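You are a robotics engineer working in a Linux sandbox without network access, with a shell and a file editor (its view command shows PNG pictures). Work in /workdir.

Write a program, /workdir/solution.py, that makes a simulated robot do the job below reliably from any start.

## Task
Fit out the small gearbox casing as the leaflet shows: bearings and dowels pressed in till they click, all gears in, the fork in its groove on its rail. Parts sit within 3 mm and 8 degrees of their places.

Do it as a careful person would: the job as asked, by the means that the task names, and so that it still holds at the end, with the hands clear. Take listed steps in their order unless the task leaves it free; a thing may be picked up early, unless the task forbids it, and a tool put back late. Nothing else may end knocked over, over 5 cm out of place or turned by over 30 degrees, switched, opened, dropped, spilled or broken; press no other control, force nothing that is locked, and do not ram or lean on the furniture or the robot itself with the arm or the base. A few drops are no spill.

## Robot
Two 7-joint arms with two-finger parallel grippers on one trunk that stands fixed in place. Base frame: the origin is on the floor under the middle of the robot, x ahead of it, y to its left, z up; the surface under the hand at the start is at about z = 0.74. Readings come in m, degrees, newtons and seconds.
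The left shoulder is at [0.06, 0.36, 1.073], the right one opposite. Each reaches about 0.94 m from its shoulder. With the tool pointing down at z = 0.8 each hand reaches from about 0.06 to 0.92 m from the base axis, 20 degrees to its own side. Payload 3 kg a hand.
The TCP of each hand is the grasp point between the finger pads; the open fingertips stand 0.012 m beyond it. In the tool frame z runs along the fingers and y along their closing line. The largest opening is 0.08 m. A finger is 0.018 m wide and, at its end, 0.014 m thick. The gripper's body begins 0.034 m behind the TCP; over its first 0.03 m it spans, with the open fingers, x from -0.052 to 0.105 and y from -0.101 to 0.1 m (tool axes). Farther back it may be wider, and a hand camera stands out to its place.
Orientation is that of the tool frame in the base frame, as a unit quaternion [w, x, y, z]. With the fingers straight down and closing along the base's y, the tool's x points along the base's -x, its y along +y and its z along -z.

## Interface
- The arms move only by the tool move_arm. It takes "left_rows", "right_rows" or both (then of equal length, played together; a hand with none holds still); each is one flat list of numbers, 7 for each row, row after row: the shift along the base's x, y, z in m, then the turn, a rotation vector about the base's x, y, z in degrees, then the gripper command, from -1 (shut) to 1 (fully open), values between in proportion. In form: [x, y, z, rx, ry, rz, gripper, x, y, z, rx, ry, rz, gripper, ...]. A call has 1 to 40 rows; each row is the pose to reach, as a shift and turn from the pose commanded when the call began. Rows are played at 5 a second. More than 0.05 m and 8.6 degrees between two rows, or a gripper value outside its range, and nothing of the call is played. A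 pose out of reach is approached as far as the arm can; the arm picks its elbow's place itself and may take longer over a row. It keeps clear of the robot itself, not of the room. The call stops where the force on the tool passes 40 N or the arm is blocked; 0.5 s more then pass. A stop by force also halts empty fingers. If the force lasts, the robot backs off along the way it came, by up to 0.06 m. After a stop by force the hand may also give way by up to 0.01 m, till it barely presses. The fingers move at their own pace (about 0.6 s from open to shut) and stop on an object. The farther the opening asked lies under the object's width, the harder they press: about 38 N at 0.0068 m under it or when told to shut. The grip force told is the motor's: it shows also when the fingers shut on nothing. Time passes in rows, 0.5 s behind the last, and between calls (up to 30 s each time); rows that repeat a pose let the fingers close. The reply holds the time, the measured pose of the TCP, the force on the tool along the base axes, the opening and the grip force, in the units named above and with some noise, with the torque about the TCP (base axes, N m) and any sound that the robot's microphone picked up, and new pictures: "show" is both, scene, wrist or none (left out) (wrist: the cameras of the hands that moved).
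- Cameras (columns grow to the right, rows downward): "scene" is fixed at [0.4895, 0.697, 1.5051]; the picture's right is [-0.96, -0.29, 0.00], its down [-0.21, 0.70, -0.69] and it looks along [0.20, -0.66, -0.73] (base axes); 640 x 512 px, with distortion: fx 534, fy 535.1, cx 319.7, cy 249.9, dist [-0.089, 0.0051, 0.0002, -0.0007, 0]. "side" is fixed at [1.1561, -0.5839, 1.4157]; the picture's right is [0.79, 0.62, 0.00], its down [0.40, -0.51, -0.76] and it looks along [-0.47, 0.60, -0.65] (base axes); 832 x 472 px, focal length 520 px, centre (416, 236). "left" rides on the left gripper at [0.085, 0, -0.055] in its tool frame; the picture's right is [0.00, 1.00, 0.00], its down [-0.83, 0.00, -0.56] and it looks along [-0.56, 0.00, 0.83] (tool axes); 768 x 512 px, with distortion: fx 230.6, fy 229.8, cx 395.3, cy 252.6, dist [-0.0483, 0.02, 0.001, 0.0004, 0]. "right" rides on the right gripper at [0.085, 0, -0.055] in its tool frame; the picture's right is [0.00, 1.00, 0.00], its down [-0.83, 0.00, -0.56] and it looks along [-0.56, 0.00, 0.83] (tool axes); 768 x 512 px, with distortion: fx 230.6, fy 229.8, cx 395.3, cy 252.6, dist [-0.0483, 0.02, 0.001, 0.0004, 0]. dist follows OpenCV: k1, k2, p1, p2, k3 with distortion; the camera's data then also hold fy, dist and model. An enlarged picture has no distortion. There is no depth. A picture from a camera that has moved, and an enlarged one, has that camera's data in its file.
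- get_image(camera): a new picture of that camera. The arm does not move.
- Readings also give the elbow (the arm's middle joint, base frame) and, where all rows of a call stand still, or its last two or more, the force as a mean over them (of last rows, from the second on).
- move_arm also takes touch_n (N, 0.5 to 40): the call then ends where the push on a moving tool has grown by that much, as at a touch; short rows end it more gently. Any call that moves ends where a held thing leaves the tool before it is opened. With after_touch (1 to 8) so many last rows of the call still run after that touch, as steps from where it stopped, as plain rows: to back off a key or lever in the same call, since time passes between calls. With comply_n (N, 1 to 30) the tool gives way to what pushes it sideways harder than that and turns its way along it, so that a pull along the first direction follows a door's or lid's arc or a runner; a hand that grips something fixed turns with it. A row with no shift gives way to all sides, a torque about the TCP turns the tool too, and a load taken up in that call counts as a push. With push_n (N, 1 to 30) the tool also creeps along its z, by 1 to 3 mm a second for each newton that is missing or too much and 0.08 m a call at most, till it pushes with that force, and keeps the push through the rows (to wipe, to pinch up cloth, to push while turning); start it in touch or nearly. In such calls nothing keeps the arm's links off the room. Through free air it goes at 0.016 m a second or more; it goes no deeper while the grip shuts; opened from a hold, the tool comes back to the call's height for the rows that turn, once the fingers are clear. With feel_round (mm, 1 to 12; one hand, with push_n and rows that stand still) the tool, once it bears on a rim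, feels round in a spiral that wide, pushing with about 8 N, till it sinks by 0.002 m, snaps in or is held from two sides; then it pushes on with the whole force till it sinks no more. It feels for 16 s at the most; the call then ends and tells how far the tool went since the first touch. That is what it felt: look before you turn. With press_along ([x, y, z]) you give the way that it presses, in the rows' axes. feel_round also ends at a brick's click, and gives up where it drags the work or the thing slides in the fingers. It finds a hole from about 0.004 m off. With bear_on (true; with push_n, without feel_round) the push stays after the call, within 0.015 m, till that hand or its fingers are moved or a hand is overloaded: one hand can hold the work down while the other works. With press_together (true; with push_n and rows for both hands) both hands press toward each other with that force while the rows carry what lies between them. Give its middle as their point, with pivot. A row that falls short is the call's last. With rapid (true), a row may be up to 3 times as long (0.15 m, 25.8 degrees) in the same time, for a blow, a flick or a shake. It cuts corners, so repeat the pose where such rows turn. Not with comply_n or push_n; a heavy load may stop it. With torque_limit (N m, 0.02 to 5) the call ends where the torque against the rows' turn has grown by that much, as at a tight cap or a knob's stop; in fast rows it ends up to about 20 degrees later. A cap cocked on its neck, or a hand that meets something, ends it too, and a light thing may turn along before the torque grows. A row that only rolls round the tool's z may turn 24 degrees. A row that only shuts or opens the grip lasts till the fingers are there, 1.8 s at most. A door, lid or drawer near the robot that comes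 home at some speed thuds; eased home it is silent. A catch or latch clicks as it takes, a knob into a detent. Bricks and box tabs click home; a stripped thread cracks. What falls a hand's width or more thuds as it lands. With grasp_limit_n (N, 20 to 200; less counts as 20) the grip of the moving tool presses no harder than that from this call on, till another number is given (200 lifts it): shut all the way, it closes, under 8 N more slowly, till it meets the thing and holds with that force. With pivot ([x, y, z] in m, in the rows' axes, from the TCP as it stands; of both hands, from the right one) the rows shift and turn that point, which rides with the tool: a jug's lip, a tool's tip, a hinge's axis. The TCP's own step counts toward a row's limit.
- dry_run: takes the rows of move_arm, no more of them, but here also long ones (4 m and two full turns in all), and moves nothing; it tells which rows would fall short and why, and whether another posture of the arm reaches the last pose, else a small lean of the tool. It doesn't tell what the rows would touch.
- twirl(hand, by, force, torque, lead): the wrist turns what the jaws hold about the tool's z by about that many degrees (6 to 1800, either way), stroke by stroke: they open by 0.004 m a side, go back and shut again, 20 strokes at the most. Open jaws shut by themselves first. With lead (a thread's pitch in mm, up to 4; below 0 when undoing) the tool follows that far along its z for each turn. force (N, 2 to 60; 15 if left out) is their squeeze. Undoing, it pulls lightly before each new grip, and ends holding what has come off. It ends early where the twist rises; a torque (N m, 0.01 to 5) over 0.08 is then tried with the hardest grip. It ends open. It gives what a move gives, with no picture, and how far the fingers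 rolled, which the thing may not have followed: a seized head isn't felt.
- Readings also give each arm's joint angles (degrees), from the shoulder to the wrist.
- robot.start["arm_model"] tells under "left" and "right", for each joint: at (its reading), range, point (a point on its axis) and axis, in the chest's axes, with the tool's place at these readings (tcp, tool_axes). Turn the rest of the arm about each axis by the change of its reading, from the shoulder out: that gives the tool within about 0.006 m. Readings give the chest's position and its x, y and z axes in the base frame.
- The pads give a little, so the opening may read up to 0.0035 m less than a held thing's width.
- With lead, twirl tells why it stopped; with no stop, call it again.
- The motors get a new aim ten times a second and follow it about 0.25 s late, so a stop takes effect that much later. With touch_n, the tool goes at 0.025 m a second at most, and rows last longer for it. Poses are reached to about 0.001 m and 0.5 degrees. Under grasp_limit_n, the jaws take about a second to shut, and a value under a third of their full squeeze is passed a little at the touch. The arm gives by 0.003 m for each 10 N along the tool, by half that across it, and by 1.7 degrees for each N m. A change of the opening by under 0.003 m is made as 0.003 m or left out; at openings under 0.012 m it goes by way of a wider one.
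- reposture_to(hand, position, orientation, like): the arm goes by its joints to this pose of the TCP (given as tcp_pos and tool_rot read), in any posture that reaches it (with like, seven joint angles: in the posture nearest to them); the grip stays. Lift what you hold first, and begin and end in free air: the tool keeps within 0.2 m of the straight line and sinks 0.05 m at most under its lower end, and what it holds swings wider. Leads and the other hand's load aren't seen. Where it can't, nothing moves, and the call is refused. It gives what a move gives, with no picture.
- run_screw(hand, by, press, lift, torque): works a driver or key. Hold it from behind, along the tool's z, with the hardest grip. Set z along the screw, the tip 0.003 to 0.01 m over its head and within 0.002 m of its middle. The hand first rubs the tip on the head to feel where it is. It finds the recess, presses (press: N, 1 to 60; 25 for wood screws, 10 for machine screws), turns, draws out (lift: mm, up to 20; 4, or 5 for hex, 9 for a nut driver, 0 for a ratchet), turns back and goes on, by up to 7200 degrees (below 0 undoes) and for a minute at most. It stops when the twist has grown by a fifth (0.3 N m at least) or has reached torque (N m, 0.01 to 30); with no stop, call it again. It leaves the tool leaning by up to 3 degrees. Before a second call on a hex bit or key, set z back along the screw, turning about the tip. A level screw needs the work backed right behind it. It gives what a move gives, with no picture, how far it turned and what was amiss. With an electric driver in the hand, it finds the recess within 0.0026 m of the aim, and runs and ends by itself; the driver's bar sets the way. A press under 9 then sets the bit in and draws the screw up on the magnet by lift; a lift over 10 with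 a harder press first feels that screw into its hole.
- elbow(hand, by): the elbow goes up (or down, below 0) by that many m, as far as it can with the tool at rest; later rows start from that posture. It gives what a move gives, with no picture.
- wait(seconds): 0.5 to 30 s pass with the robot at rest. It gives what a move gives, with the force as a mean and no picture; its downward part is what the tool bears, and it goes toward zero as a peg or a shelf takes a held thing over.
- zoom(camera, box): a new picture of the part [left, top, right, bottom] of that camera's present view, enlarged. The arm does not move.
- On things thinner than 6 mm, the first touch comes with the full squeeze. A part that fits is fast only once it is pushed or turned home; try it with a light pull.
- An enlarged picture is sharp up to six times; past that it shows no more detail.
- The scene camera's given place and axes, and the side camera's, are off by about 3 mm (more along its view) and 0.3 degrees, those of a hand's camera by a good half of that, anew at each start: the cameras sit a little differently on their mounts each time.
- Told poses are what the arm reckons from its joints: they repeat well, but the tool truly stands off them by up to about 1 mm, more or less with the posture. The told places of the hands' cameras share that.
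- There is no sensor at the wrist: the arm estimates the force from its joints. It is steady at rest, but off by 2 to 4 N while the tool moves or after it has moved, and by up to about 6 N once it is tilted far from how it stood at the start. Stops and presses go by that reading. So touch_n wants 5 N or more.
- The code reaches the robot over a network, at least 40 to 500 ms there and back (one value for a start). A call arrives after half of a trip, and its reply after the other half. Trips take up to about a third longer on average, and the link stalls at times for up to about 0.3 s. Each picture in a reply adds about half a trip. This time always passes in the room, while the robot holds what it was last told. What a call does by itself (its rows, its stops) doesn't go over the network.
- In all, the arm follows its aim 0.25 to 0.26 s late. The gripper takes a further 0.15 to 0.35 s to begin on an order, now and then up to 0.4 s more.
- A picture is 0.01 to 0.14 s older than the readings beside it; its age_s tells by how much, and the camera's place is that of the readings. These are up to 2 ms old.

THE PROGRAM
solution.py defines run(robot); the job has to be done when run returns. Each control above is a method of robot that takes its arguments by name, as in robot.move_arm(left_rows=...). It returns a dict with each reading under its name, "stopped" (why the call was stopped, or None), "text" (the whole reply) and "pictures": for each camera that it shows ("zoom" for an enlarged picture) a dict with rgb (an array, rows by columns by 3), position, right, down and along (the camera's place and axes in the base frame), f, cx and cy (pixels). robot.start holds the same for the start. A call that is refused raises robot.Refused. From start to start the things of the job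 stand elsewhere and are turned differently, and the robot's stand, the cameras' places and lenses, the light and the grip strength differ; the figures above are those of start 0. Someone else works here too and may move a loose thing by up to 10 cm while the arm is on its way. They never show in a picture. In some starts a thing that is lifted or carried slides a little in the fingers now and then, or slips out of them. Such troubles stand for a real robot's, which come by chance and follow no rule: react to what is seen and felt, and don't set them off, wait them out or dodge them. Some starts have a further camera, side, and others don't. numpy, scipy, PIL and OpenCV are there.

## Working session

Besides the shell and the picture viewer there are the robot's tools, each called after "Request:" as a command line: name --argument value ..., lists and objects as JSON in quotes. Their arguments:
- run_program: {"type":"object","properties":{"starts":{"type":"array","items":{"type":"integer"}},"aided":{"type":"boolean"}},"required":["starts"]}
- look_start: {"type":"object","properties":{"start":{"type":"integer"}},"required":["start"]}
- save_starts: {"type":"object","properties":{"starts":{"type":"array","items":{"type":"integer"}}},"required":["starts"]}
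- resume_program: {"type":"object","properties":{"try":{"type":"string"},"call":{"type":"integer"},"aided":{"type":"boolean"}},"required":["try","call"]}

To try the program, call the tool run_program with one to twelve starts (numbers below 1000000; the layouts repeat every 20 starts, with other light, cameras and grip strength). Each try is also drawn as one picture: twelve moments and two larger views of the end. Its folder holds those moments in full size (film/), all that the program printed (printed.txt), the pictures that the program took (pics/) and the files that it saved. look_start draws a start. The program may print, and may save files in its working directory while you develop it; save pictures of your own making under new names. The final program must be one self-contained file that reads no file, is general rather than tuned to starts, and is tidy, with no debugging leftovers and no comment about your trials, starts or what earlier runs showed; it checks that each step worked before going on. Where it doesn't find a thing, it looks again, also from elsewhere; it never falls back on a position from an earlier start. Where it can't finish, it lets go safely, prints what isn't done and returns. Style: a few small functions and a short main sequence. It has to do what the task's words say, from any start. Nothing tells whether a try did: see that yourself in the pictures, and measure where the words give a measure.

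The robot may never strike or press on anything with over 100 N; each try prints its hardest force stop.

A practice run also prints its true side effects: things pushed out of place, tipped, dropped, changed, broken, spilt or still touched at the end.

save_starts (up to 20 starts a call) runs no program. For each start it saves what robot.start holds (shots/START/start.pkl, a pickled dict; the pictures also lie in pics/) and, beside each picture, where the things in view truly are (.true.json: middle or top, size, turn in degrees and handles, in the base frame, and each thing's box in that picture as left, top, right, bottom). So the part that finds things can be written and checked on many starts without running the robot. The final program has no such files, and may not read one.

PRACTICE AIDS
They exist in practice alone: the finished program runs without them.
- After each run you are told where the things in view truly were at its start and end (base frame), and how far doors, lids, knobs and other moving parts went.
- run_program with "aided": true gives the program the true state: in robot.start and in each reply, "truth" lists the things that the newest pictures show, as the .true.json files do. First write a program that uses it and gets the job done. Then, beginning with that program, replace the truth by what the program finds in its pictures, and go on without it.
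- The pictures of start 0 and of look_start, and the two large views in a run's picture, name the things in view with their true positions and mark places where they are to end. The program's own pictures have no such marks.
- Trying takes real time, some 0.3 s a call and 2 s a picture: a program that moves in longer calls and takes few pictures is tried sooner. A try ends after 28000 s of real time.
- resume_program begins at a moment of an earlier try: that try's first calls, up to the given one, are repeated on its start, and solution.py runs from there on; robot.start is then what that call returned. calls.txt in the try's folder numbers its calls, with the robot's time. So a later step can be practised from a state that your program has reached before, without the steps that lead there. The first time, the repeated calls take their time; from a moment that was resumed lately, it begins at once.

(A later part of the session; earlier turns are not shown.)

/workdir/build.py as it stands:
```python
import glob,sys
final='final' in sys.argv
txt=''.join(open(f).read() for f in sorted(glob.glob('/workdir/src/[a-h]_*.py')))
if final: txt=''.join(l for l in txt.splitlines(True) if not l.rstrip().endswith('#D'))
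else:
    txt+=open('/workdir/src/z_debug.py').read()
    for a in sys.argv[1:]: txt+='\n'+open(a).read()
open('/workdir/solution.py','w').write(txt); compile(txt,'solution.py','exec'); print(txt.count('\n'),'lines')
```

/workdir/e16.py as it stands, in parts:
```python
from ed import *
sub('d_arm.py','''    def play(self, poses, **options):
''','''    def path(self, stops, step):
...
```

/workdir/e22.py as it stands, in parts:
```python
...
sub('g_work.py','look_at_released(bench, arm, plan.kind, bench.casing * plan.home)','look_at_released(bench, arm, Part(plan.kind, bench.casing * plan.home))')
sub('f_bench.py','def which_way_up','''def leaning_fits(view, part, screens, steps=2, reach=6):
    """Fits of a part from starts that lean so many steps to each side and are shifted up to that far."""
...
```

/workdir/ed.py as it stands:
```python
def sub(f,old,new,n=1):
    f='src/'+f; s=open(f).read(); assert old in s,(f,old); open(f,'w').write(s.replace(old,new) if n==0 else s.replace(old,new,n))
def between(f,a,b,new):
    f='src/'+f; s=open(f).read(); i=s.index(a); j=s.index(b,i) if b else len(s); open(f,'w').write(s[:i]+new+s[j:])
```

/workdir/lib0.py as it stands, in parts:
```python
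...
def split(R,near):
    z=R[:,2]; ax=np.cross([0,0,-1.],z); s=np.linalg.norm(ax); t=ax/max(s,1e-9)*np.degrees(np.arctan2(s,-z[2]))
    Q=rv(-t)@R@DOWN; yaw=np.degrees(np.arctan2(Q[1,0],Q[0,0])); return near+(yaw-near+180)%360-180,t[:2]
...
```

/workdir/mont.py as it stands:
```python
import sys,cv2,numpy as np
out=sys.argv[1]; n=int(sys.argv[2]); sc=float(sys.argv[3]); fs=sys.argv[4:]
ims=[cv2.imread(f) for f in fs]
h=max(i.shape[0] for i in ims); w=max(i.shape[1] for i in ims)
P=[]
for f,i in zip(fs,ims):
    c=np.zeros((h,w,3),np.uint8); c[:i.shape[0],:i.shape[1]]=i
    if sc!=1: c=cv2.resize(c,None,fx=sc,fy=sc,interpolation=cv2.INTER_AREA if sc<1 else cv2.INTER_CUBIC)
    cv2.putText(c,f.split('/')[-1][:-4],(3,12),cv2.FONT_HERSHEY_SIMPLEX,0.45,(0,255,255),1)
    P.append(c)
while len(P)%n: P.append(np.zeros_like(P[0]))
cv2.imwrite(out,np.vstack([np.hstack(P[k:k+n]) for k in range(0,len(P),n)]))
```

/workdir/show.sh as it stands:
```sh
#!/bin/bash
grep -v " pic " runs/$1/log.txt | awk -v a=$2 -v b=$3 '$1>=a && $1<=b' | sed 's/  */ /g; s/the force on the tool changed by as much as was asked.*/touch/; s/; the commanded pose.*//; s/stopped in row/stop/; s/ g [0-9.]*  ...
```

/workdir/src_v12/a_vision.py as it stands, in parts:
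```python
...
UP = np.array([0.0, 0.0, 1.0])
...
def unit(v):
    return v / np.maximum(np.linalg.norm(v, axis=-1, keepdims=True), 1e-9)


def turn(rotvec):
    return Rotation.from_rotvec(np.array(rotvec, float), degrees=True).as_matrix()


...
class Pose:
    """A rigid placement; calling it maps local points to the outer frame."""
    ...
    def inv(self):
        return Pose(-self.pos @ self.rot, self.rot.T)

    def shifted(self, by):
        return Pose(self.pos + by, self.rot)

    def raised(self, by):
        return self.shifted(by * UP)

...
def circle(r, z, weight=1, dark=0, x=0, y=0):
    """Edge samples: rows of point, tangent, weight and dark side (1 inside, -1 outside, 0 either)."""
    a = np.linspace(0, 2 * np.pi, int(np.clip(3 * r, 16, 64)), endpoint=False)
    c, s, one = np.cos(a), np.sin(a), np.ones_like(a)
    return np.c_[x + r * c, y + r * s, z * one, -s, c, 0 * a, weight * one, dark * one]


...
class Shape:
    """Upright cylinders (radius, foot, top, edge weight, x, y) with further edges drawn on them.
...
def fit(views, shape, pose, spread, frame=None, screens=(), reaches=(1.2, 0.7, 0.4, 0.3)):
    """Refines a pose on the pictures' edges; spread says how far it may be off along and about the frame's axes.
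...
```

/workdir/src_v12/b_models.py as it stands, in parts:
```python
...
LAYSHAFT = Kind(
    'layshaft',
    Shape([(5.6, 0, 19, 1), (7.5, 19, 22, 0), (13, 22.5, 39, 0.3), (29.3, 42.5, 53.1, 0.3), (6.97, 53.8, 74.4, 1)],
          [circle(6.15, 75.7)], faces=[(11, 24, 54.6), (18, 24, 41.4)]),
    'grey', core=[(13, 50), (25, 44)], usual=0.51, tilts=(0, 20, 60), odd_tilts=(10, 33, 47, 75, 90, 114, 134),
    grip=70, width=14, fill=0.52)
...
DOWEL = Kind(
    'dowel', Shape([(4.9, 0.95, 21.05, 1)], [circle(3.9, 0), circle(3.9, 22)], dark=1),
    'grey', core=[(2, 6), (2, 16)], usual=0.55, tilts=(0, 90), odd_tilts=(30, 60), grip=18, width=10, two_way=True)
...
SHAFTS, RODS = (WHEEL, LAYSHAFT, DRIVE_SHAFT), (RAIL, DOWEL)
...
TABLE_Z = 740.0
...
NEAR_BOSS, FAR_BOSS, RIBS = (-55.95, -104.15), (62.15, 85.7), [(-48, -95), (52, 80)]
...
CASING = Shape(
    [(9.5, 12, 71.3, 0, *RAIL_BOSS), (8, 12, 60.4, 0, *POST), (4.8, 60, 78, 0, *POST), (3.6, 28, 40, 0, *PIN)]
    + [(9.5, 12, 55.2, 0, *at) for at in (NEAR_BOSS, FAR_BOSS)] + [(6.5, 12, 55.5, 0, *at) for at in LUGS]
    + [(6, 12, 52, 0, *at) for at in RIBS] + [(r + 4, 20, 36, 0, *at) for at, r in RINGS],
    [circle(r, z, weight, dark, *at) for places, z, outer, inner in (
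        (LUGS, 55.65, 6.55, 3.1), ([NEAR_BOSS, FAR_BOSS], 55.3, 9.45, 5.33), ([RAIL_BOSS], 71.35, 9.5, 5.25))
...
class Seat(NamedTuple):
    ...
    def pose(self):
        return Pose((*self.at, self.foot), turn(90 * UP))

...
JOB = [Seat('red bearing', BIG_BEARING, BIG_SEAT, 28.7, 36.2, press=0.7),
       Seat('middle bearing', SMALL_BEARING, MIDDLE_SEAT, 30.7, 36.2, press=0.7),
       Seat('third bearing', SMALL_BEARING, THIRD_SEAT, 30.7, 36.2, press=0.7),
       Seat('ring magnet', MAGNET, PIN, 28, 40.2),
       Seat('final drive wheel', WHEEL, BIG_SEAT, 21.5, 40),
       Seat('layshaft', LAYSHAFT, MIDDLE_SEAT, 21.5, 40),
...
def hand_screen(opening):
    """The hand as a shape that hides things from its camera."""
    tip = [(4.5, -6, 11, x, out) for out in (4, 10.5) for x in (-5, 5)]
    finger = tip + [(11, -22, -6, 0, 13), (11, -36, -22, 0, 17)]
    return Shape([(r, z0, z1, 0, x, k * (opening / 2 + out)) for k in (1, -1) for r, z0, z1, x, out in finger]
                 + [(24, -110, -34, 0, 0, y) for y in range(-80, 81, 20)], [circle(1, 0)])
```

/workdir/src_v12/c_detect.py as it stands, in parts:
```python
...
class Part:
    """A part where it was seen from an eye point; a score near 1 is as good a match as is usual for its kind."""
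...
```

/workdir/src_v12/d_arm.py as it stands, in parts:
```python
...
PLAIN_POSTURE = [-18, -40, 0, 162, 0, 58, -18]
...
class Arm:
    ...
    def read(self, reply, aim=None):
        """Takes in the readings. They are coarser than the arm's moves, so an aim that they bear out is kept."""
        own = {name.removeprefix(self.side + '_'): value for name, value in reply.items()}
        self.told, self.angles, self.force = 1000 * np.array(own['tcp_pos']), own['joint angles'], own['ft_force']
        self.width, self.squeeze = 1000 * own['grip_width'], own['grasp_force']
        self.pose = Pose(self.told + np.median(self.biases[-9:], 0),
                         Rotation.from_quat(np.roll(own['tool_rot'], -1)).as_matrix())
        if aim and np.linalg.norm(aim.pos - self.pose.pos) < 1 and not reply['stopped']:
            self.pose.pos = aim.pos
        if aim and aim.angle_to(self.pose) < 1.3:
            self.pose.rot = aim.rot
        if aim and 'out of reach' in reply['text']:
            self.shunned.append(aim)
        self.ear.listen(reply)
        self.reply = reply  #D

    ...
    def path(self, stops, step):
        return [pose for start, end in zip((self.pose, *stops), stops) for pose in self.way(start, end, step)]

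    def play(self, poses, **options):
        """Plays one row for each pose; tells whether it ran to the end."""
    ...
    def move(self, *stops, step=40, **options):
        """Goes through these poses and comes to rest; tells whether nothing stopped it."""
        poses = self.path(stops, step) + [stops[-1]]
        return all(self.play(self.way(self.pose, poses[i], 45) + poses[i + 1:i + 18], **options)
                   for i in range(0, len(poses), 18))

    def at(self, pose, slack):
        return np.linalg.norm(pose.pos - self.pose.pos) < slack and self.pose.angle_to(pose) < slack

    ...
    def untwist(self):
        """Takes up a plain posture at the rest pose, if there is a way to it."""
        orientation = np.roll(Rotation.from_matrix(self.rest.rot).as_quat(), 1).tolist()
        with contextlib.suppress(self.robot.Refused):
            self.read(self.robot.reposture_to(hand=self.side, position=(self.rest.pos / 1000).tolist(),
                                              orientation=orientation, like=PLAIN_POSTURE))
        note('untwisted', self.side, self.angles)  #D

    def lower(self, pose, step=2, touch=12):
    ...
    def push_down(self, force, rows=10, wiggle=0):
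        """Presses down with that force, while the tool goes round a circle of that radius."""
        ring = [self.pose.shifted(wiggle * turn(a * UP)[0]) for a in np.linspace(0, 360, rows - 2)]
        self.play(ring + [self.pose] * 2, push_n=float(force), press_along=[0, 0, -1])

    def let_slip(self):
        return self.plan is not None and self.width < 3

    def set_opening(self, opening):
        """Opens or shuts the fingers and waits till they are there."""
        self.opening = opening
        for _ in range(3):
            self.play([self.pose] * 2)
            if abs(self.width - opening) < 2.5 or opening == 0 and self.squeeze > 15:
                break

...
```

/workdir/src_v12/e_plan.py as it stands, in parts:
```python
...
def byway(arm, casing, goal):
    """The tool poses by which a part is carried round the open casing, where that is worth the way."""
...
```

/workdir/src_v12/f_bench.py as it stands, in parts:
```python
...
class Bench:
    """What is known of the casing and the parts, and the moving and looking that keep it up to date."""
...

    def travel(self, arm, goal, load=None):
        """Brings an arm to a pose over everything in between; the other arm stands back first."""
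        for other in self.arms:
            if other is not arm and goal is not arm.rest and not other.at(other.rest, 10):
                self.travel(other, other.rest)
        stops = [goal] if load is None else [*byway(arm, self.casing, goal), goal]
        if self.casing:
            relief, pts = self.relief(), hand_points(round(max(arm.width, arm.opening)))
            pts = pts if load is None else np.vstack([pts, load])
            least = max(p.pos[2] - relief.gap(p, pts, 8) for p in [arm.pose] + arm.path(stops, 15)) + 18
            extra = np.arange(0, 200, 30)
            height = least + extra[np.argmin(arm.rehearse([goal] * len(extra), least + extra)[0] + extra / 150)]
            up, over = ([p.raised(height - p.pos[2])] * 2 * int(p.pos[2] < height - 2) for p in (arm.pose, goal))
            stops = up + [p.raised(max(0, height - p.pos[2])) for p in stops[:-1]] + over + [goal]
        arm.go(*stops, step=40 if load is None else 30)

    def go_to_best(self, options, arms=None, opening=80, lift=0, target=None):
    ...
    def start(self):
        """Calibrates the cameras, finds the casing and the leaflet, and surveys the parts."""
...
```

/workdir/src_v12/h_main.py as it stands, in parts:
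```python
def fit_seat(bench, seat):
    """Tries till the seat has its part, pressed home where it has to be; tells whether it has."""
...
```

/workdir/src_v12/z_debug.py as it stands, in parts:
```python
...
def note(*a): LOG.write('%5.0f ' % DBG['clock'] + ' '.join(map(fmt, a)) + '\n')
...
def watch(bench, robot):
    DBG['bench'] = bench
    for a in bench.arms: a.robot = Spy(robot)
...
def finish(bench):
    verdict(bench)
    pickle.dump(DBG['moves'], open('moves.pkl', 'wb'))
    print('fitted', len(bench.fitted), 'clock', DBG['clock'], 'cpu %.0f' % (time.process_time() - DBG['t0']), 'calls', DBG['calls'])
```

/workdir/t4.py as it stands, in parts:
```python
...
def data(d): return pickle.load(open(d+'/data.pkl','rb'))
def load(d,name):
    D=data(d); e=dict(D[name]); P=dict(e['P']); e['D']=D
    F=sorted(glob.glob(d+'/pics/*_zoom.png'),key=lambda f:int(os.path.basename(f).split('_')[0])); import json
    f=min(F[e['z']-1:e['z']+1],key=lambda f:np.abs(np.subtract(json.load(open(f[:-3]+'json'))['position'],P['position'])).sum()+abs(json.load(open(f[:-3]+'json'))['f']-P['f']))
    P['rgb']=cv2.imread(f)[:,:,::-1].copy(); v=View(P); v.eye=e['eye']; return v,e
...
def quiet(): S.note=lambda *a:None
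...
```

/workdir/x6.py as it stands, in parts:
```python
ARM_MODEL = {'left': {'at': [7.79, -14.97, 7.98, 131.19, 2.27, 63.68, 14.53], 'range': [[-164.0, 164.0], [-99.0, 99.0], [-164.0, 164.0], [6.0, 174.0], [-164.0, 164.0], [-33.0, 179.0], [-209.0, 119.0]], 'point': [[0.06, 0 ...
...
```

```bash
cd /workdir && cat > e23.py <<'EOF'
from ed import *
sub('d_arm.py', """        if aim and 'out of reach' in reply['text']:
            self.shunned.append(aim)
""", """        self.fell_short = 'out of reach' in reply['text']
        if aim and self.fell_short:
            self.shunned.append(aim)
""")
sub('d_arm.py', '''        """Takes up a plain posture at the rest pose, if there is a way to it."""
        orientation = np.roll(Rotation.from_matrix(self.rest.rot).as_quat(), 1).tolist()
        with contextlib.suppress(self.robot.Refused):
            self.read(self.robot.reposture_to(hand=self.side, position=(self.rest.pos / 1000).tolist(),
                                              orientation=orientation, like=PLAIN_POSTURE))
        note('untwisted', self.side, self.angles)  #D
''', '''        """Rises into free air and takes up a plain posture at the rest pose; tells whether there was a way to it."""
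        if (below := self.rest.pos[2] - self.pose.pos[2]) > 10:
            self.move(self.pose.raised(below))
        orientation = np.roll(Rotation.from_matrix(self.rest.rot).as_quat(), 1).tolist()
        if self.pose.pos[2] > TABLE_Z + 200:
            with contextlib.suppress(self.robot.Refused):
                self.read(self.robot.reposture_to(hand=self.side, position=(self.rest.pos / 1000).tolist(),
                                                  orientation=orientation, like=PLAIN_POSTURE))
        note('untwisted', self.side, self.angles)  #D
        return self.at(self.rest, 10)
''')
sub('d_arm.py', '''        """Presses down with that force, while the tool goes round a circle of that radius."""
        ring = [self.pose.shifted(wiggle * turn(a * UP)[0]) for a in np.linspace(0, 360, rows - 2)]
        self.play(ring + [self.pose] * 2, push_n=float(force), press_along=[0, 0, -1])
''', '''        """Presses down with that force, while the tool goes round a circle of that radius.

        The arm gives outward under a hard push, so that one is slanted toward the shoulder.
        """
        ring = [self.pose.shifted(wiggle * turn(a * UP)[0]) for a in np.linspace(0, 360, rows - 2)]
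        slant = 0.22 * (force > 12) * unit((self.shoulder - self.pose.pos) * (1, 1, 0))
        self.play(ring + [self.pose] * 2, push_n=float(force), press_along=unit(slant - UP).tolist())
''')
sub('f_bench.py', '''    def travel(self, arm, goal, load=None):
        """Brings an arm to a pose over everything in between; the other arm stands back first."""
        for other in self.arms:
            if other is not arm and goal is not arm.rest and not other.at(other.rest, 10):
                self.travel(other, other.rest)
        stops = [goal] if load is None else [*byway(arm, self.casing, goal), goal]
''', '''    def travel(self, arm, goal, load=None):
        """Brings an arm to a pose, from a plain posture if its joints run out; the other arm stands back first."""
        for other in self.arms:
            if other is not arm and goal is not arm.rest and not other.at(other.rest, 10):
                self.travel(other, other.rest)
        try:
            self.cross(arm, goal, load)
        except Trouble:
            if not (arm.fell_short and arm.untwist()):
                raise
            self.cross(arm, goal, load)

    def cross(self, arm, goal, load):
        """Moves an arm, and the points of its load, to a pose over everything in between."""
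        stops = [goal] if load is None else [*byway(arm, self.casing, goal), goal]
''')
EOF
python e23.py
head -1 x6.py > x8.py; cat >> x8.py <<'EOF'
def run(robot):
    robot.start.setdefault('arm_model', ARM_MODEL)
    bench = Bench(robot); watch(bench, robot)
    bench.filled = JOB[:10]
    for arm in bench.arms:
        arm.opening = arm.width if arm.width < 30 else 80
    bench.casing = Pose((525, 105, 740)); bench.leaflet = bench.casing * Pose((150, -65, 0))
    for arm in bench.arms: bench.travel(arm, arm.rest); note('rest', arm.side, arm.angles)
    for arm in bench.arms: arm.set_opening(80)
    bench.casing = None
    bench.start()
    bench.loose.append(Part(DOWEL, bench.casing * JOB[11].pose, 1.5))
    print(fit_seat(bench, JOB[10]), fit_seat(bench, JOB[11]))
    finish(bench)
EOF
python build.py x8.py; grep -n "pic d1.*check" runs/040_start247/log.txt | tail -3; grep -n "pic d0[89].*check" runs/040_start247/log.txt | tail -3
```

```text
2104 lines
436:  585       pic d103_check call 374
306:  396       pic d080_check call 254
334:  434       pic d087_check call 278
364:  468       pic d094_check call 302
```

Request:
resume_program --try "040_start249" --call 341 --aided true

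```text
start 249: the program ran to its end; ended at 851 s after 125 calls; force stops 0; side effects: none; picture: runs/042_start249/film.png
truly, at the start (base frame, m): ring magnet middle [0.415, 0.006, 0.757], turned 88.0 degrees; final drive wheel middle [0.377, 0.405, 0.788], turned -30.0 degrees; two-gear layshaft middle [0.385, 0.145, 0.789], turned 103.0 degrees; reverse gear middle [0.593, -0.108, 0.758], turned -96.0 degrees; grooved drive shaft middle [0.519, 0.448, 0.79], turned -155.0 degrees; bronze selector fork middle [0.548, -0.236, 0.754], turned -103.0 degrees; selector rail middle [0.43, 0.265, 0.797], turned -90.0 degrees; red-sealed bearing middle [0.51, -0.07, 0.758], turned -90.0 degrees; small sealed bearing middle [0.408, -0.098, 0.757], turned 77.0 degrees; small sealed bearing middle [0.455, -0.09, 0.757], turned -90.0 degrees; locating dowel middle [0.599, -0.17, 0.757], turned 162.0 degrees; locating dowel middle [0.456, -0.199, 0.757], turned 73.0 degrees; casing parts board middle [0.49, 0.1, 0.756], turned -90.0 degrees; small gearbox casing middle [0.523, 0.101, 0.785], turned -90.0 degrees; gearbox leaflet middle [0.804, 0.03, 0.873], turned -89.0 degrees
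truly, at the end (base frame, m): ring magnet middle [0.483, 0.083, 0.773], turned 88.0 degrees; final drive wheel middle [0.525, 0.157, 0.797], turned -29.0 degrees; two-gear layshaft middle [0.525, 0.105, 0.799], turned 103.0 degrees; reverse gear middle [0.56, 0.059, 0.807], turned 10.0 degrees; grooved drive shaft middle [0.525, 0.059, 0.812], turned -155.0 degrees; bronze selector fork middle [0.525, 0.037, 0.826], turned -90.0 degrees; selector rail middle [0.526, 0.017, 0.817], turned -75.0 degrees; red-sealed bearing middle [0.525, 0.157, 0.774], turned 129.0 degrees; small sealed bearing middle [0.525, 0.059, 0.775], turned 120.0 degrees; small sealed bearing middle [0.525, 0.105, 0.775], turned -150.0 degrees; locating dowel middle [0.469, 0.001, 0.797], turned -86.0 degrees; locating dowel middle [0.587, 0.191, 0.797], turned -96.0 degrees; small gearbox casing middle [0.523, 0.101, 0.785], turned -90.0 degrees; casing parts board middle [0.49, 0.1, 0.756], turned -90.0 degrees; gearbox leaflet middle [0.804, 0.03, 0.873], turned -89.0 degrees
True True
fitted 12 clock 850.2 cpu 28 calls 118
```

```bash
cd /workdir; head -12 runs/042_start249/log.txt | cut -c1-260; grep "push_n\|press\|untw\|!!" runs/042_start249/log.txt | cut -c1-200
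head -1 x6.py > x9.py; cat >> x9.py <<'EOF'
def run(robot):
    robot.start.setdefault('arm_model', ARM_MODEL)
    bench = Bench(robot); watch(bench, robot)
    bench.filled = JOB[:11]
    for arm in bench.arms:
        arm.opening = arm.width if arm.width < 30 else 80
    bench.casing = Pose((736.8, -8.1, 740.2)) * Pose((-FAR_BOSS[0], -FAR_BOSS[1], 0)); bench.leaflet = bench.casing * Pose((150, -65, 0))
    print(fit_seat(bench, JOB[10]))
    finish(bench)
EOF
python build.py x9.py
```

```text
  621 rest left (-43.5 -43.3 25.6 161.9 20.0 60.3 -34.5)
  627    mv r 12  at (380.9 -364.7 986.1) err (20.8 95.3 -36.9) 40.86 F (1.90 0.80 0.30) w 15.40 g 0.00 q [144,18,-152,147,-160,-33,119] right hand out of reach, approached as far as the arm can: row 6 (row 6: joint 6, 7 at its end (1 is at the shoulder); shor
  628    mv r 12  at (380.4 -364.9 984.8) err (20.3 95.1 -38.2) 40.50 F (3.50 1.10 0.50) w 15.40 g 0.10 q [143,18,-152,147,-160,-33,120] right hand out of reach, approached as far as the arm can: row 1 (row 1: joint 6, 7 at its end (1 is at the shoulder); shor
  629    mv r 2  at (380.7 -365.6 986.6) err (0.30 -0.70 -36.4) 0.00 F (2.30 0.00 -0.30) w 15.40 g 0.00 q [144,18,-153,147,-160,-33,118] right hand out of reach, approached as far as the arm can: row 1 (row 1: joint 6, 7 at its end (1 is at the shoulder); shor
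  629 untwisted right (-17.7 -39.9 -0.70 162.7 -0.70 57.1 -17.9)
  637 rest right (-17.5 -39.9 -0.90 162.6 -0.60 57.6 -18.0)
  640 calib left (-0.77 1.26 1.06) (0.86 0.79)
  640 calib right (0.77 -0.08 -1.23) (0.69 0.74)
  644 casing (524.5 105.8 740.0) 0.02 0.50
  651 untwisted left (-17.7 -40.0 -0.80 162.8 -0.70 57.0 -18.2)
  656 refit (-0.23 -0.09 -0.00) -0.00 0.10 0.41
  656       pic d001_casing call 17
  629 untwisted right (-17.7 -39.9 -0.70 162.7 -0.70 57.1 -17.9)
  651 untwisted left (-17.7 -40.0 -0.80 162.8 -0.70 57.0 -18.2)
  780    mv l 10 push_n,press_along at (586.5 191.2 816.3) err (-0.10 0.20 -1.00) 0.00 F (-3.30 0.00 7.0) w 9.00 g 33.50 q [5,26,12,126,-11,29,-95] 
  782    mv l 6 push_n,press_along at (586.3 191.3 810.6) err (-0.20 0.10 -5.7) 0.00 F (-1.20 0.10 17.3) w 9.00 g 33.80 q [5,27,12,126,-11,28,-95] heard: snap
  792    mv l 6 push_n,press_along at (585.5 191.2 819.9) err (-1.03 -0.22 -5.0) 0.00 F (-2.70 0.80 19.5) w 0.00 g 26.70 q [4,26,13,126,-11,29,-95] 
  792 press -0.21 True
  834    mv r 10 push_n,press_along at (461.0 1.68 809.8) err (0.00 0.00 -0.30) 0.00 F (-0.90 0.70 6.0) w 8.60 g 34.00 q [67,34,-8,134,-116,70,-9] 
  836    mv r 6 push_n,press_along at (460.7 1.48 806.7) err (-0.30 -0.20 -3.10) 0.00 F (2.00 -0.50 16.2) w 8.60 g 33.50 q [67,35,-8,133,-116,71,-8] 
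  848    mv r 6 push_n,press_along at (469.6 1.48 820.3) err (-0.03 -0.22 -4.45) 0.00 F (2.40 -2.60 17.3) w 0.00 g 24.10 q [20,26,20,128,-18,29,-126] heard: snap
  848 press 0.35 True
2099 lines
```

Request:
resume_program --try "040_start247" --call 302 --aided true

```text
start 247: the program ran to its end; ended at 476 s after 10 calls; force stops 0; side effects: none; picture: runs/043_start247/film.png
truly, at the start (base frame, m): ring magnet middle [0.56, -0.198, 0.757], turned 141.0 degrees; final drive wheel middle [0.585, 0.155, 0.789], turned -90.0 degrees; two-gear layshaft middle [0.69, 0.075, 0.791], turned -90.0 degrees; reverse gear middle [0.733, -0.287, 0.758], turned 78.0 degrees; grooved drive shaft middle [0.64, 0.233, 0.79], turned 141.0 degrees; bronze selector fork middle [0.682, -0.379, 0.763], turned 35.0 degrees; selector rail middle [0.58, 0.065, 0.797], turned -90.0 degrees; red-sealed bearing middle [0.549, -0.099, 0.758], turned 76.0 degrees; small sealed bearing middle [0.55, -0.29, 0.757], turned -90.0 degrees; small sealed bearing middle [0.661, -0.277, 0.757], turned -35.0 degrees; locating dowel middle [0.63, -0.346, 0.757], turned -177.0 degrees; locating dowel middle [0.638, -0.447, 0.745], turned -118.0 degrees; casing parts board middle [0.64, -0.1, 0.756], turned -90.0 degrees; small gearbox casing middle [0.673, -0.099, 0.785], turned -90.0 degrees
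truly, at the end (base frame, m): ring magnet middle [0.632, -0.116, 0.773], turned 141.0 degrees; final drive wheel middle [0.675, -0.043, 0.797], turned -89.0 degrees; two-gear layshaft middle [0.675, -0.094, 0.799], turned -90.0 degrees; reverse gear middle [0.709, -0.141, 0.807], turned -177.0 degrees; grooved drive shaft middle [0.675, -0.141, 0.812], turned 141.0 degrees; bronze selector fork middle [0.676, -0.162, 0.826], turned -90.0 degrees; selector rail middle [0.675, -0.182, 0.817], turned -135.0 degrees; red-sealed bearing middle [0.675, -0.043, 0.774], turned 151.0 degrees; small sealed bearing middle [0.675, -0.095, 0.775], turned -31.0 degrees; small sealed bearing middle [0.675, -0.141, 0.775], turned -28.0 degrees; locating dowel middle [0.63, -0.346, 0.757], turned -177.0 degrees; locating dowel middle [0.737, -0.009, 0.797], turned 21.0 degrees; small gearbox casing middle [0.673, -0.099, 0.785], turned -90.0 degrees; casing parts board middle [0.64, -0.1, 0.756], turned -90.0 degrees; gearbox leaflet middle [0.942, -0.193, 0.873], turned -106.0 degrees; blue work shorts middle [1.061, 0.275, 0.773], its own corners (two of the hem, then the upper outer ends) [[1.008, 0.284, 0.741], [1.013, 0.166, 0.741], [1.122, 0.152, 0.743], [1.149, 0.302, 0.743]], the middle of its top edge [1.077, 0.197, 0.741], 18% lying open
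True
WRONG near dowel 153.8 90
fitted 11 clock 475.4 cpu 1 calls 5
```

```bash
cd /workdir && ./show.sh 040_start248 310 520 190 | grep -v " mv .* touch_n.*[0-9] $" | head -60; grep " pic " runs/040_start248/log.txt | awk '$1>=325 && $1<=470' | awk '{printf "%s:%s ", $1,$3}'
```

```text
 311 depth (0.00 0.00 0.00)
 314 check 0.93 (0.17 0.39 -1.09) 0.29
 314 check est (625.4 57.6 796.7) tilt 0.29 low 0.37 est-true (0.37 0.56 -0.34) true tilt 0.00
 314 ===== layshaft
 317 seen drive shaft 1.44 (24.6 260.6 87.4) t0; layshaft 0.75 (156.6 174.7 26.3) t59
 320 seen drive shaft 1.25 (24.7 260.1 87.7) t0; layshaft 0.79 (156.1 180.4 24.8) t134; layshaft 0.67 (235.8 62.0 28.6) t92
 330 seen drive shaft 1.31 (24.9 260.3 87.4) t1; layshaft 1.10 (157.7 174.5 24.5) t134
 336 seen layshaft 1.06 (157.2 174.5 24.8) t135
 336 plan none
 339 close wide 0.60
 339 close layshaft 0.60 (-0.31 0.79 -0.52) 134.58
 339 part est (776.9 179.8 770.5) tilt 134.63 low -2.06 est-true (-0.13 0.78 0.50) true tilt 133.00
 339 turn over 134.63
 356 lay 600.00 (477.2 84.5 767.9 1.50 -52.0 -178.3) 0.00 (513.6 85.6 780.6)
 369 ===== layshaft
 377 refit (-0.32 -0.31 0.10) -0.17 0.14 0.62
 377 seen layshaft 1.00 (-109.6 77.9 33.0) t60; selector rail 1.12 (-94.2 160.9 99.6) t0
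 377 plan none
 383 untwisted left (-18.0 -39.9 -0.50 162.7 -0.30 57.2 -18.2)
 393 close wide 0.46
 393 close layshaft 0.83 (-1.01 -2.68 5.3) 58.95
 393 part est (506.4 80.9 775.2) tilt 59.04 low -1.72 est-true (-0.61 -0.10 0.22) true tilt 61.00
 397 drag (-29.1 19.4 0.00) (504.4 81.2 821.0 0.00 -0.00 0.00)
 401 mv l 5 push_n,press_along at (504.7 80.7 818.6) err (0.38 -0.44 -2.43) 0.00 F (-1.00 3.60 7.1) w 0.00 
 405 mv l 13 push_n,press_along at (477.7 99.4 825.6) err (2.10 -0.74 7.0) 0.00 F (3.60 0.70 8.1) w 0.00 
 406 mv l 4 at (475.6 100.7 862.6) err (-2.10 1.30 -5.0) 0.00 F (2.40 0.20 -0.90) w 0.00 
 406 ===== layshaft
 408 refit (-0.04 -0.38 0.49) -0.21 0.17 0.63
 408 seen layshaft 1.04 (-114.0 88.2 40.4) t60; selector rail 0.92 (-95.1 160.3 100.5) t0
 420 refit (0.09 0.76 -0.14) -0.25 0.03 0.58
 420 seen layshaft 1.19 (-112.2 87.8 38.3) t59
 420 plan none
 423 close wide 0.77
 423 close layshaft 0.88 (-0.71 0.15 0.43) 61.32
 423 part est (504.7 91.9 776.1) tilt 60.87 low -0.28 est-true (-0.32 0.93 1.09) true tilt 60.00
 427 drag (-34.3 6.8 0.00) (503.6 91.7 821.9 0.00 -0.00 -90.0)
 431 mv l 5 push_n,press_along at (504.2 91.1 818.5) err (0.54 -0.57 -3.33) 0.00 F (-0.60 2.10 7.7) w 0.00 
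 435 mv l 13 push_n,press_along at (470.9 98.1 825.6) err (1.03 0.17 7.1) 0.00 F (4.10 2.20 9.5) w 0.00 
 436 mv l 4 at (468.8 98.8 863.6) err (-2.10 0.70 -4.00) 0.00 F (2.20 1.10 -1.40) w 0.00 
 436 ===== layshaft
 441 refit (-0.08 -0.80 0.07) -0.17 0.17 0.63
 441 seen layshaft 1.04 (-118.1 99.6 38.3) t60; selector rail 0.74 (-94.8 160.4 100.3) t1
 452 seen layshaft 1.33 (-117.1 100.2 38.8) t59; selector rail 0.98 (-94.6 160.9 99.6) t0
 452 plan 2.1 l pick(y-149 t1) place(y-150 t60) -> layshaft contact 13.5
 455 close wide 0.81
 455 close layshaft 0.80 (-0.83 -0.13 -0.81) 60.49
 455 part est (500.6 100.8 775.6) tilt 60.49 low -1.06 est-true (-0.44 -0.16 0.55) true tilt 60.00
 455 plan 2.2 l pick(y-149 t5) place(y-150 t65) -> layshaft contact 13.0
 465 hold 0.99 shift (-1.35 0.05 -0.58) rot (-0.01 6.5 -0.02) w 13.60
 465 hand est (628.6 7.1 864.3) tilt 6.58 low 65.08 est-true (0.64 1.13 0.25) true tilt 5.00
 465 refit (0.24 1.37 -0.45) 0.03 0.12 0.60
 471 hold 0.99 shift (0.12 0.06 -0.28) rot (-0.02 -0.37 0.00) w 13.60
 471 hand est (625.3 5.7 827.7) tilt 0.55 low 29.32 est-true (0.25 -0.30 -0.30) true tilt 2.00
 471 refit (0.15 -0.49 -0.36) -0.02 0.08 0.56
 474 over est (625.1 5.4 821.0) tilt 0.00 low 23.00
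 480 mv l 10 push_n,press_along at (624.2 5.0 832.2) err (0.30 0.10 -2.70) 0.00 F (4.00 -1.60 0.00) w 13.60 
 480 depth (-0.04 0.03 -1.22)
 483 check 1.06 (-0.21 -0.09 -0.45) 0.36
 483 check est (624.9 5.3 799.0) tilt 0.36 low 1.01 est-true (-0.10 0.32 0.02) true tilt 0.00
 483 ===== reverse gear
330:d050_seen 336:d051_seen 339:d052_close 377:d053_casing 377:d054_seen 393:d055_close 408:d056_casing 408:d057_seen 420:d058_casing 420:d059_seen 423:d060_close 441:d061_casing 441:d062_seen 452:d063_seen 455:d064_close 465:d065_hand 465:d066_casing 
```

```bash
cd /workdir && ls runs/039_start1001/pics | grep png | tr '\n' ' ' | cut -c1-300; echo; grep zoom runs/039_start1001/calls.txt | awk '{n++; if ($2>250 && $2<620) printf "%d:%s ", n, $2}'
```

```text
000_left.png 000_right.png 000_scene.png 000_side.png 001_left.png 002_right.png 003_zoom.png 004_zoom.png 008_zoom.png 012_zoom.png 014_zoom.png 018_zoom.png 021_zoom.png 024_zoom.png 027_zoom.png 031_zoom.png 035_zoom.png 041_zoom.png 044_zoom.png 047_zoom.png 051_zoom.png 054_zoom.png 062_zoom.pn

47:252.5 48:255.4 49:262.4 50:266.3 51:271.6 52:276.8 53:281.4 54:286.1 55:289.7 56:299.8 57:305.9 58:315.4 59:321.1 60:330.2 61:333.3 62:345.5 63:356.0 64:362.5 65:374.5 66:379.1 67:382.9 68:387.4 69:390.9 70:398.9 71:404.2 72:410.3 73:415.6 74:423.3 75:431.2 76:445.8 77:461.7 78:486.2 79:494.0 80:502.6 81:519.1 82:527.5 83:557.4 84:565.2 85:576.4 86:576.5 87:579.9 88:580.1 89:587.0 90:597.2 91:599.4 92:611.6 93:613.7 94:617.1 95:619.2 
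```

```bash
cd /workdir && F=$(ls runs/039_start1001/pics/*_zoom.png | sed -n 54,85p) && python mont.py m1.png 6 0.36 $F && echo $F | tr ' ' '\n' | xargs -n1 basename | tr '\n' ' '
```

```text
203_zoom.png 205_zoom.png 211_zoom.png 213_zoom.png 217_zoom.png 219_zoom.png 224_zoom.png 226_zoom.png 231_zoom.png 236_zoom.png 238_zoom.png 243_zoom.png 245_zoom.png 247_zoom.png 250_zoom.png 253_zoom.png 256_zoom.png 259_zoom.png 261_zoom.png 265_zoom.png 267_zoom.png 270_zoom.png 275_zoom.png 277_zoom.png 282_zoom.png 284_zoom.png 286_zoom.png 291_zoom.png 293_zoom.png 308_zoom.png 311_zoom.png 317_zoom.png 
```

View /workdir/m1.png

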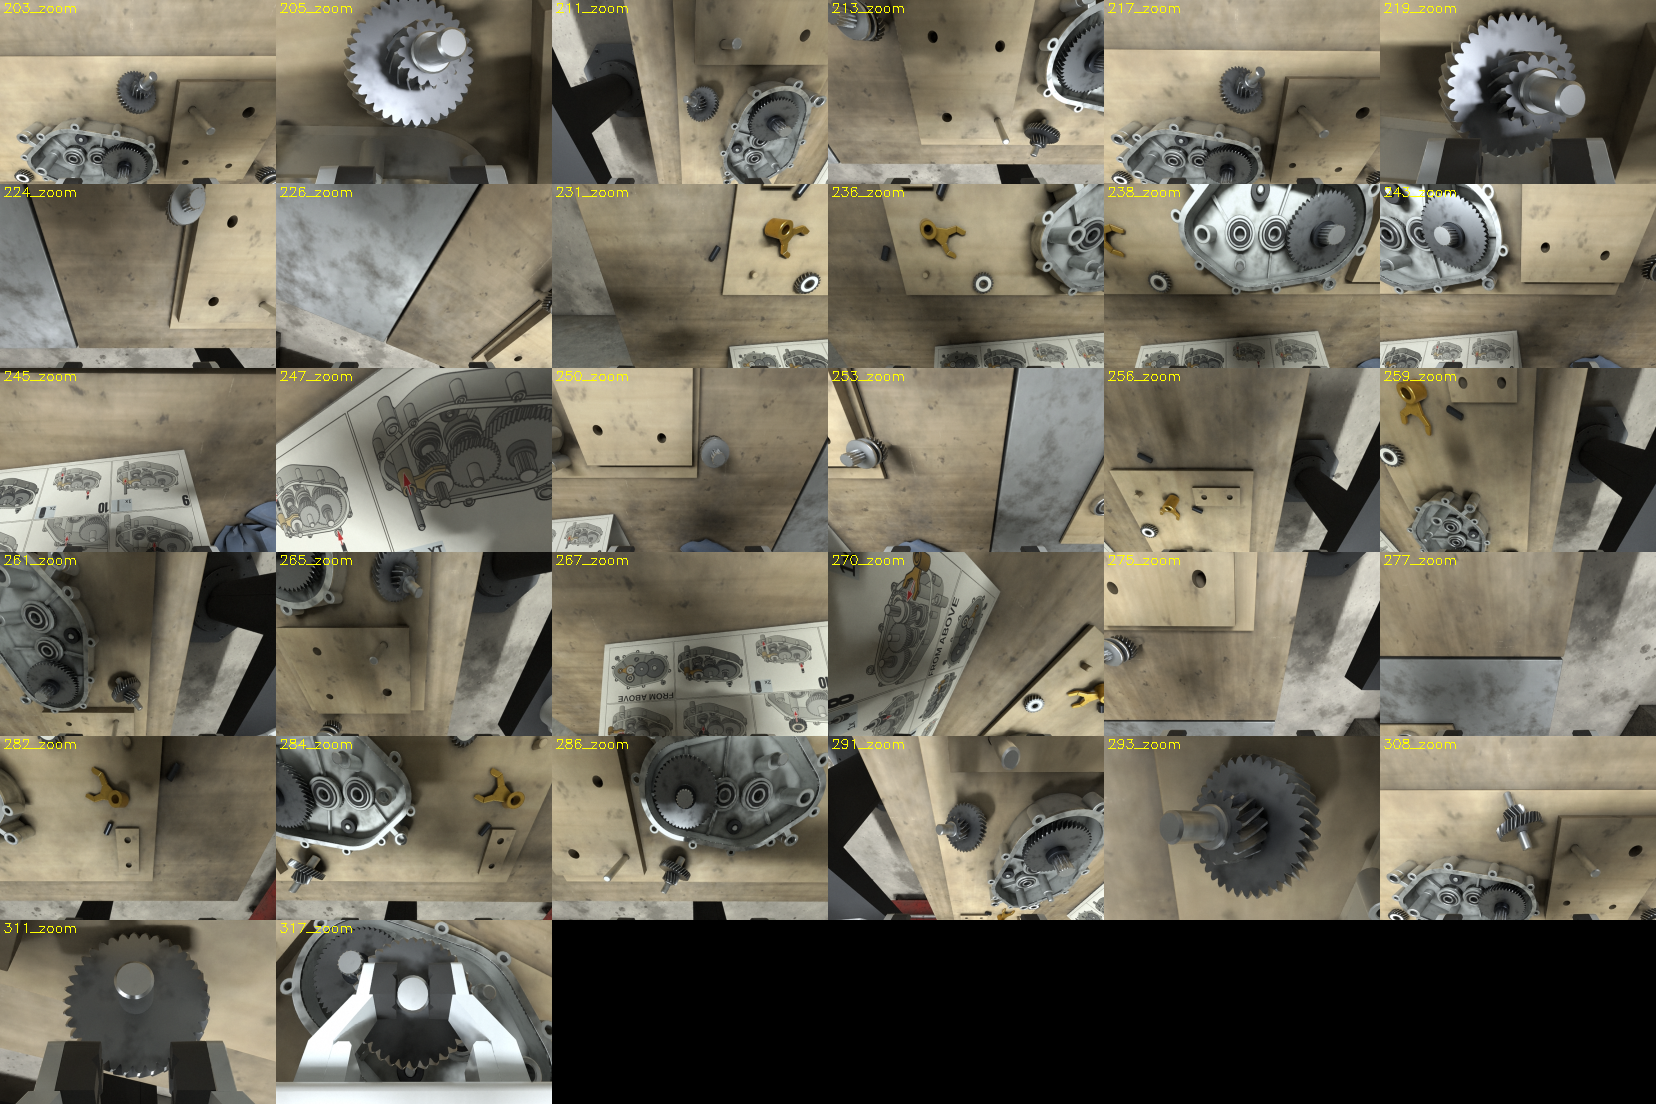

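```bash
cd /workdir && cat t4.py; cat mont.py; python mont.py m1.png 2 0.9 runs/040_start248/d052_close.jpg runs/040_start248/d055_close.jpg
```

```text
import os,sys,glob,pickle,time,cv2,numpy as np
sys.path.insert(0,'/workdir'); os.chdir('/tmp'); import solution as S; os.chdir('/workdir')
from solution import *
cv2.setNumThreads(1)
S.note=lambda *a: print('   ',*map(S.fmt,a)); S.show=S.compare=S.show_parts=lambda *a:None
import functools
@functools.lru_cache(4)
def data(d): return pickle.load(open(d+'/data.pkl','rb'))
def load(d,name):
    D=data(d); e=dict(D[name]); P=dict(e['P']); e['D']=D
    F=sorted(glob.glob(d+'/pics/*_zoom.png'),key=lambda f:int(os.path.basename(f).split('_')[0])); import json
    f=min(F[e['z']-1:e['z']+1],key=lambda f:np.abs(np.subtract(json.load(open(f[:-3]+'json'))['position'],P['position'])).sum()+abs(json.load(open(f[:-3]+'json'))['f']-P['f']))
    P['rgb']=cv2.imread(f)[:,:,::-1].copy(); v=View(P); v.eye=e['eye']; return v,e
def true_leaflet(e):
    T=[t for x in [e]+list(e['D'].values()) for t in x['truth'] if 'leaf' in t['name']]
    if not T: return Pose(*e['casing'])*Pose((150,-65,0))
    T=T[0]; return Pose(np.array(T['centre'])*1000*(1,1,0)+740*UP,turn((T['yaw']+90)*UP))*Pose((-97.5,0,0))
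def bench(e,n):
    b=Bench.__new__(Bench); b.casing=Pose(*e['casing']); b.loose,b.filled,b.drops,b.doubted,b.lost=[],JOB[:n],[],[],None; b.leaflet=true_leaflet(e); return b
class A: pass
def arm(v,e):
    a=A(); a.pose=v.tool; a.width=min(e.get('width',[80])); a.look=lambda *x,**k:v; a.plan=None; return a
def quiet(): S.note=lambda *a:None
def pics(d,tag,seat=None):
    n=0; out=[]
    for l in open(d+'/log.txt'):
        if '=====' in l: n=[s.name for s in JOB].index(l.split('===== ')[1].strip())
        if ' pic ' in l and '_'+tag in l and seat in (None,n): out.append((l.split()[2],n))
    return out
import sys,cv2,numpy as np
out=sys.argv[1]; n=int(sys.argv[2]); sc=float(sys.argv[3]); fs=sys.argv[4:]
ims=[cv2.imread(f) for f in fs]
h=max(i.shape[0] for i in ims); w=max(i.shape[1] for i in ims)
P=[]
for f,i in zip(fs,ims):
    c=np.zeros((h,w,3),np.uint8); c[:i.shape[0],:i.shape[1]]=i
    if sc!=1: c=cv2.resize(c,None,fx=sc,fy=sc,interpolation=cv2.INTER_AREA if sc<1 else cv2.INTER_CUBIC)
    cv2.putText(c,f.split('/')[-1][:-4],(3,12),cv2.FONT_HERSHEY_SIMPLEX,0.45,(0,255,255),1)
    P.append(c)
while len(P)%n: P.append(np.zeros_like(P[0]))
cv2.imwrite(out,np.vstack([np.hstack(P[k:k+n]) for k in range(0,len(P),n)]))
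```

View /workdir/m1.png

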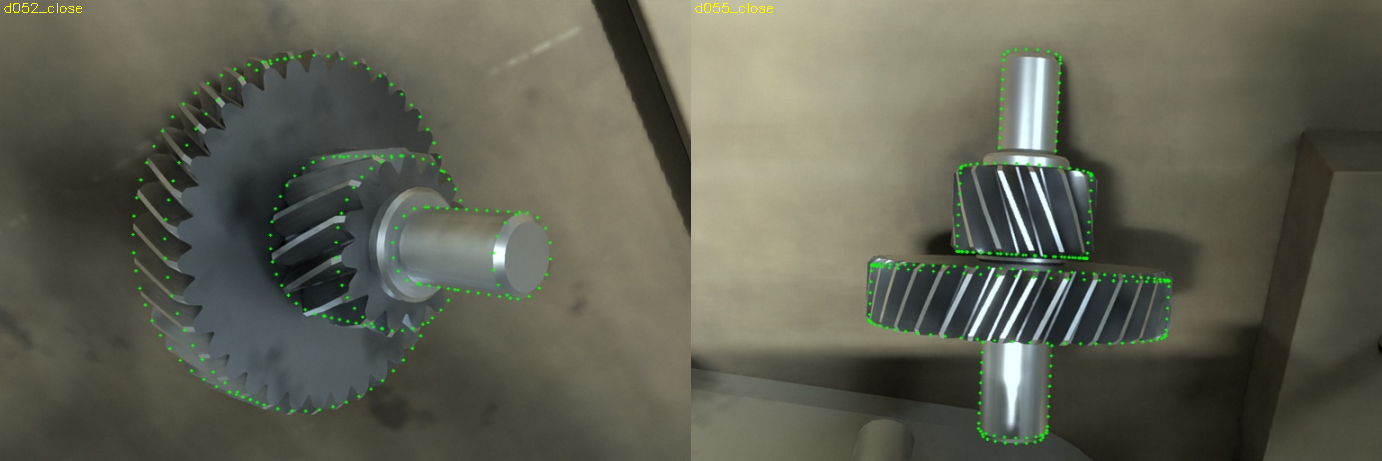

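```bash
cd /workdir && export OMP_NUM_THREADS=1 OPENBLAS_NUM_THREADS=1 && python build.py && cat > und.py <<'EOF'
from t4 import *
import json
quiet()
out={k.name:[] for k in SHAFTS}
for d in sorted(glob.glob('runs/02[789]*')+glob.glob('runs/03[0-8]*')+glob.glob('runs/040*')):
    if not os.path.exists(d+'/data.pkl'): continue
    L=open(d+'/log.txt').read().split('\n')
    for i,l in enumerate(L):
        for k in SHAFTS:
            if ' close '+k.name in l and ' pic ' in L[i+1]:
                name=L[i+1].split()[2]; e=data(d)[name]; pose=Pose(*e['pose']); eye=pose.inv()(e['eye'])
                ang=np.degrees(np.arccos(unit(eye-40*UP)[2]))
                q=float(l.split(k.name)[1].split()[0])
                m=L[i+2]
                good='est-true' in m and np.linalg.norm(np.array(m.split('est-true (')[1].split(')')[0].split(),float))<4
                if good: out[k.name].append((d,name,ang,q,pose.tilt))
for n,R in out.items():
    print(n,len(R))
    for lo,hi in ((0,30),(30,60),(60,80),(80,100),(100,130),(130,180)):
        S_=[r[3] for r in R if lo<=r[2]<hi]
        if S_: print('  ',lo,hi,len(S_),'mean %.2f min %.2f'%(np.mean(S_),min(S_)))
    print([ (r[0][5:],r[1],round(r[2]),r[3]) for r in R if r[2]>100])
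pickle.dump(out,open('und.pkl','wb'))
EOF
python und.py
```

```text
2088 lines
final drive wheel 113
   0 30 49 mean 0.93 min 0.77
   30 60 60 mean 0.84 min 0.74
   60 80 3 mean 0.80 min 0.75
   130 180 1 mean 0.84 min 0.84
[('031_start208', 'd051_close', 162, 0.84)]
layshaft 138
   0 30 7 mean 0.83 min 0.76
   30 60 99 mean 0.83 min 0.72
   60 80 6 mean 0.70 min 0.64
   80 100 4 mean 0.79 min 0.75
   100 130 1 mean 0.65 min 0.65
   130 180 21 mean 0.81 min 0.60
[('027_start145', 'd048_close', 166, 0.89), ('027_start145', 'd051_close', 166, 0.89), ('027_start145', 'd057_close', 166, 0.91), ('027_start149', 'd055_close', 154, 0.79), ('027_start149', 'd058_close', 144, 0.68), ('028_start165', 'd048_close', 164, 0.78), ('029_start165', 'd047_close', 162, 0.89), ('029_start165', 'd051_close', 162, 0.88), ('029_start165', 'd054_close', 162, 0.88), ('029_start165', 'd059_close', 162, 0.84), ('029_start205', 'd045_close', 165, 0.83), ('029_start205', 'd048_close', 163, 0.83), ('029_start205', 'd066_close', 164, 0.84), ('029_start205', 'd069_close', 163, 0.86), ('029_start225', 'd048_close', 166, 0.82), ('030_start245', 'd045_close', 160, 0.82), ('030_start265', 'd045_close', 166, 0.81), ('030_start265', 'd047_close', 118, 0.65), ('030_start285', 'd046_close', 163, 0.94), ('031_start208', 'd077_close', 142, 0.63), ('031_start285', 'd047_close', 157, 0.69), ('040_start248', 'd052_close', 142, 0.6)]
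drive shaft 113
   0 30 92 mean 1.04 min 0.89
   30 60 16 mean 0.98 min 0.89
   60 80 1 mean 0.70 min 0.70
   80 100 4 mean 0.77 min 0.71
[]
```

```bash
cd /workdir && export OMP_NUM_THREADS=1 OPENBLAS_NUM_THREADS=1 && cat > und2.py <<'EOF'
from t4 import *
import json
quiet()
R=pickle.load(open('und.pkl','rb'))['layshaft']
def get(r):
    v,e=load(r[0],r[1]); c=Pose(*e['casing'])
    return v,Pose(*e['pose']),[(hand_screen(round(min(e['width']))),v.tool),(CASING,c),(Blocks,c)]
under=[get(r) for r in R if r[2]>100 and (r[2]<158 or r[0][-3:] in ('245','225','145'))]
side=[get(r) for r in R if 60<=r[2]<=100]
top=[get(r) for r in R if r[2]<60][::9]
print(len(under),len(side),len(top))
def shape(p):
    return Shape([(p['r0'], p['z0'], p['z1'], 1), (p['rc'], p['zc'], 22, p['wc']), (p['rs'], 22.5, 39, 0.3), (29.3, 42.5, 53.1, 0.3), (6.97, 53.8, 74.4, 1)],
          [circle(6.15, 75.7),circle(p['rf'],p['zf'],p['wf'])], faces=[(11, 24, 54.6), (18, 24, 41.4)])
def ev(sh,V): return np.array([fit([v],sh,pose,[2]*3+[4]*3,screens=s)[1]/0.51 for v,pose,s in V])
for V in (under,side,top): print('old',np.round(ev(LAYSHAFT.shape,V),2))
p=dict(r0=5.6,z0=0.8,z1=19,rc=8,zc=19.5,wc=1,rs=13,rf=4.8,zf=-0.2,wf=1)
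def score(p):
    sh=shape(p); return ev(sh,under).mean()+0.5*ev(sh,side).mean()
best=score(p); print(best)
for step in (0.5,0.5,0.25,0.12):
    for k in ('r0','z0','z1','rc','zc','rf','zf'):
        for s in (step,-step):
            while True:
                q=dict(p); q[k]+=s; sc=score(q)
                if sc>best+0.002: best,p=sc,q
                else: break
    print(step,best,{k:round(v,2) for k,v in p.items()},flush=True)
for V in (under,side,top): print('new',np.round(ev(shape(p),V),2))
EOF
time python und2.py
```

```text
11 10 12
old [0.88 0.89 0.92 0.79 0.69 0.8  0.82 0.65 0.64 0.7  0.61]
old [0.76 0.67 0.81 0.7  0.65 0.78 0.74 0.71 0.73 0.84]
old [0.84 0.75 0.64 0.82 0.81 0.85 0.87 0.88 0.82 0.87 0.78 0.89]
1.0211672373526879
0.5 1.134800941298464 {'r0': 5.6, 'z0': 1.3, 'z1': 20.5, 'rc': 8.5, 'zc': 20.0, 'wc': 1, 'rs': 13, 'rf': 4.8, 'zf': 0.3, 'wf': 1}
0.5 1.134800941298464 {'r0': 5.6, 'z0': 1.3, 'z1': 20.5, 'rc': 8.5, 'zc': 20.0, 'wc': 1, 'rs': 13, 'rf': 4.8, 'zf': 0.3, 'wf': 1}
0.25 1.2160814901139916 {'r0': 5.6, 'z0': 1.3, 'z1': 20.5, 'rc': 8.5, 'zc': 20.25, 'wc': 1, 'rs': 13, 'rf': 4.55, 'zf': 0.3, 'wf': 1}
0.12 1.2334272501655152 {'r0': 5.6, 'z0': 1.3, 'z1': 20.5, 'rc': 8.38, 'zc': 20.25, 'wc': 1, 'rs': 13, 'rf': 4.55, 'zf': 0.3, 'wf': 1}
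new [0.98 0.97 0.98 0.82 0.84 0.91 0.89 0.65 0.77 0.83 0.79]
new [0.76 0.72 0.87 0.71 0.68 0.73 0.72 0.67 0.77 0.86]
new [0.84 0.75 0.64 0.82 0.81 0.85 0.87 0.88 0.82 0.87 0.78 0.89]
real	0m24.082s
user	0m23.136s
sys	0m0.744s
```

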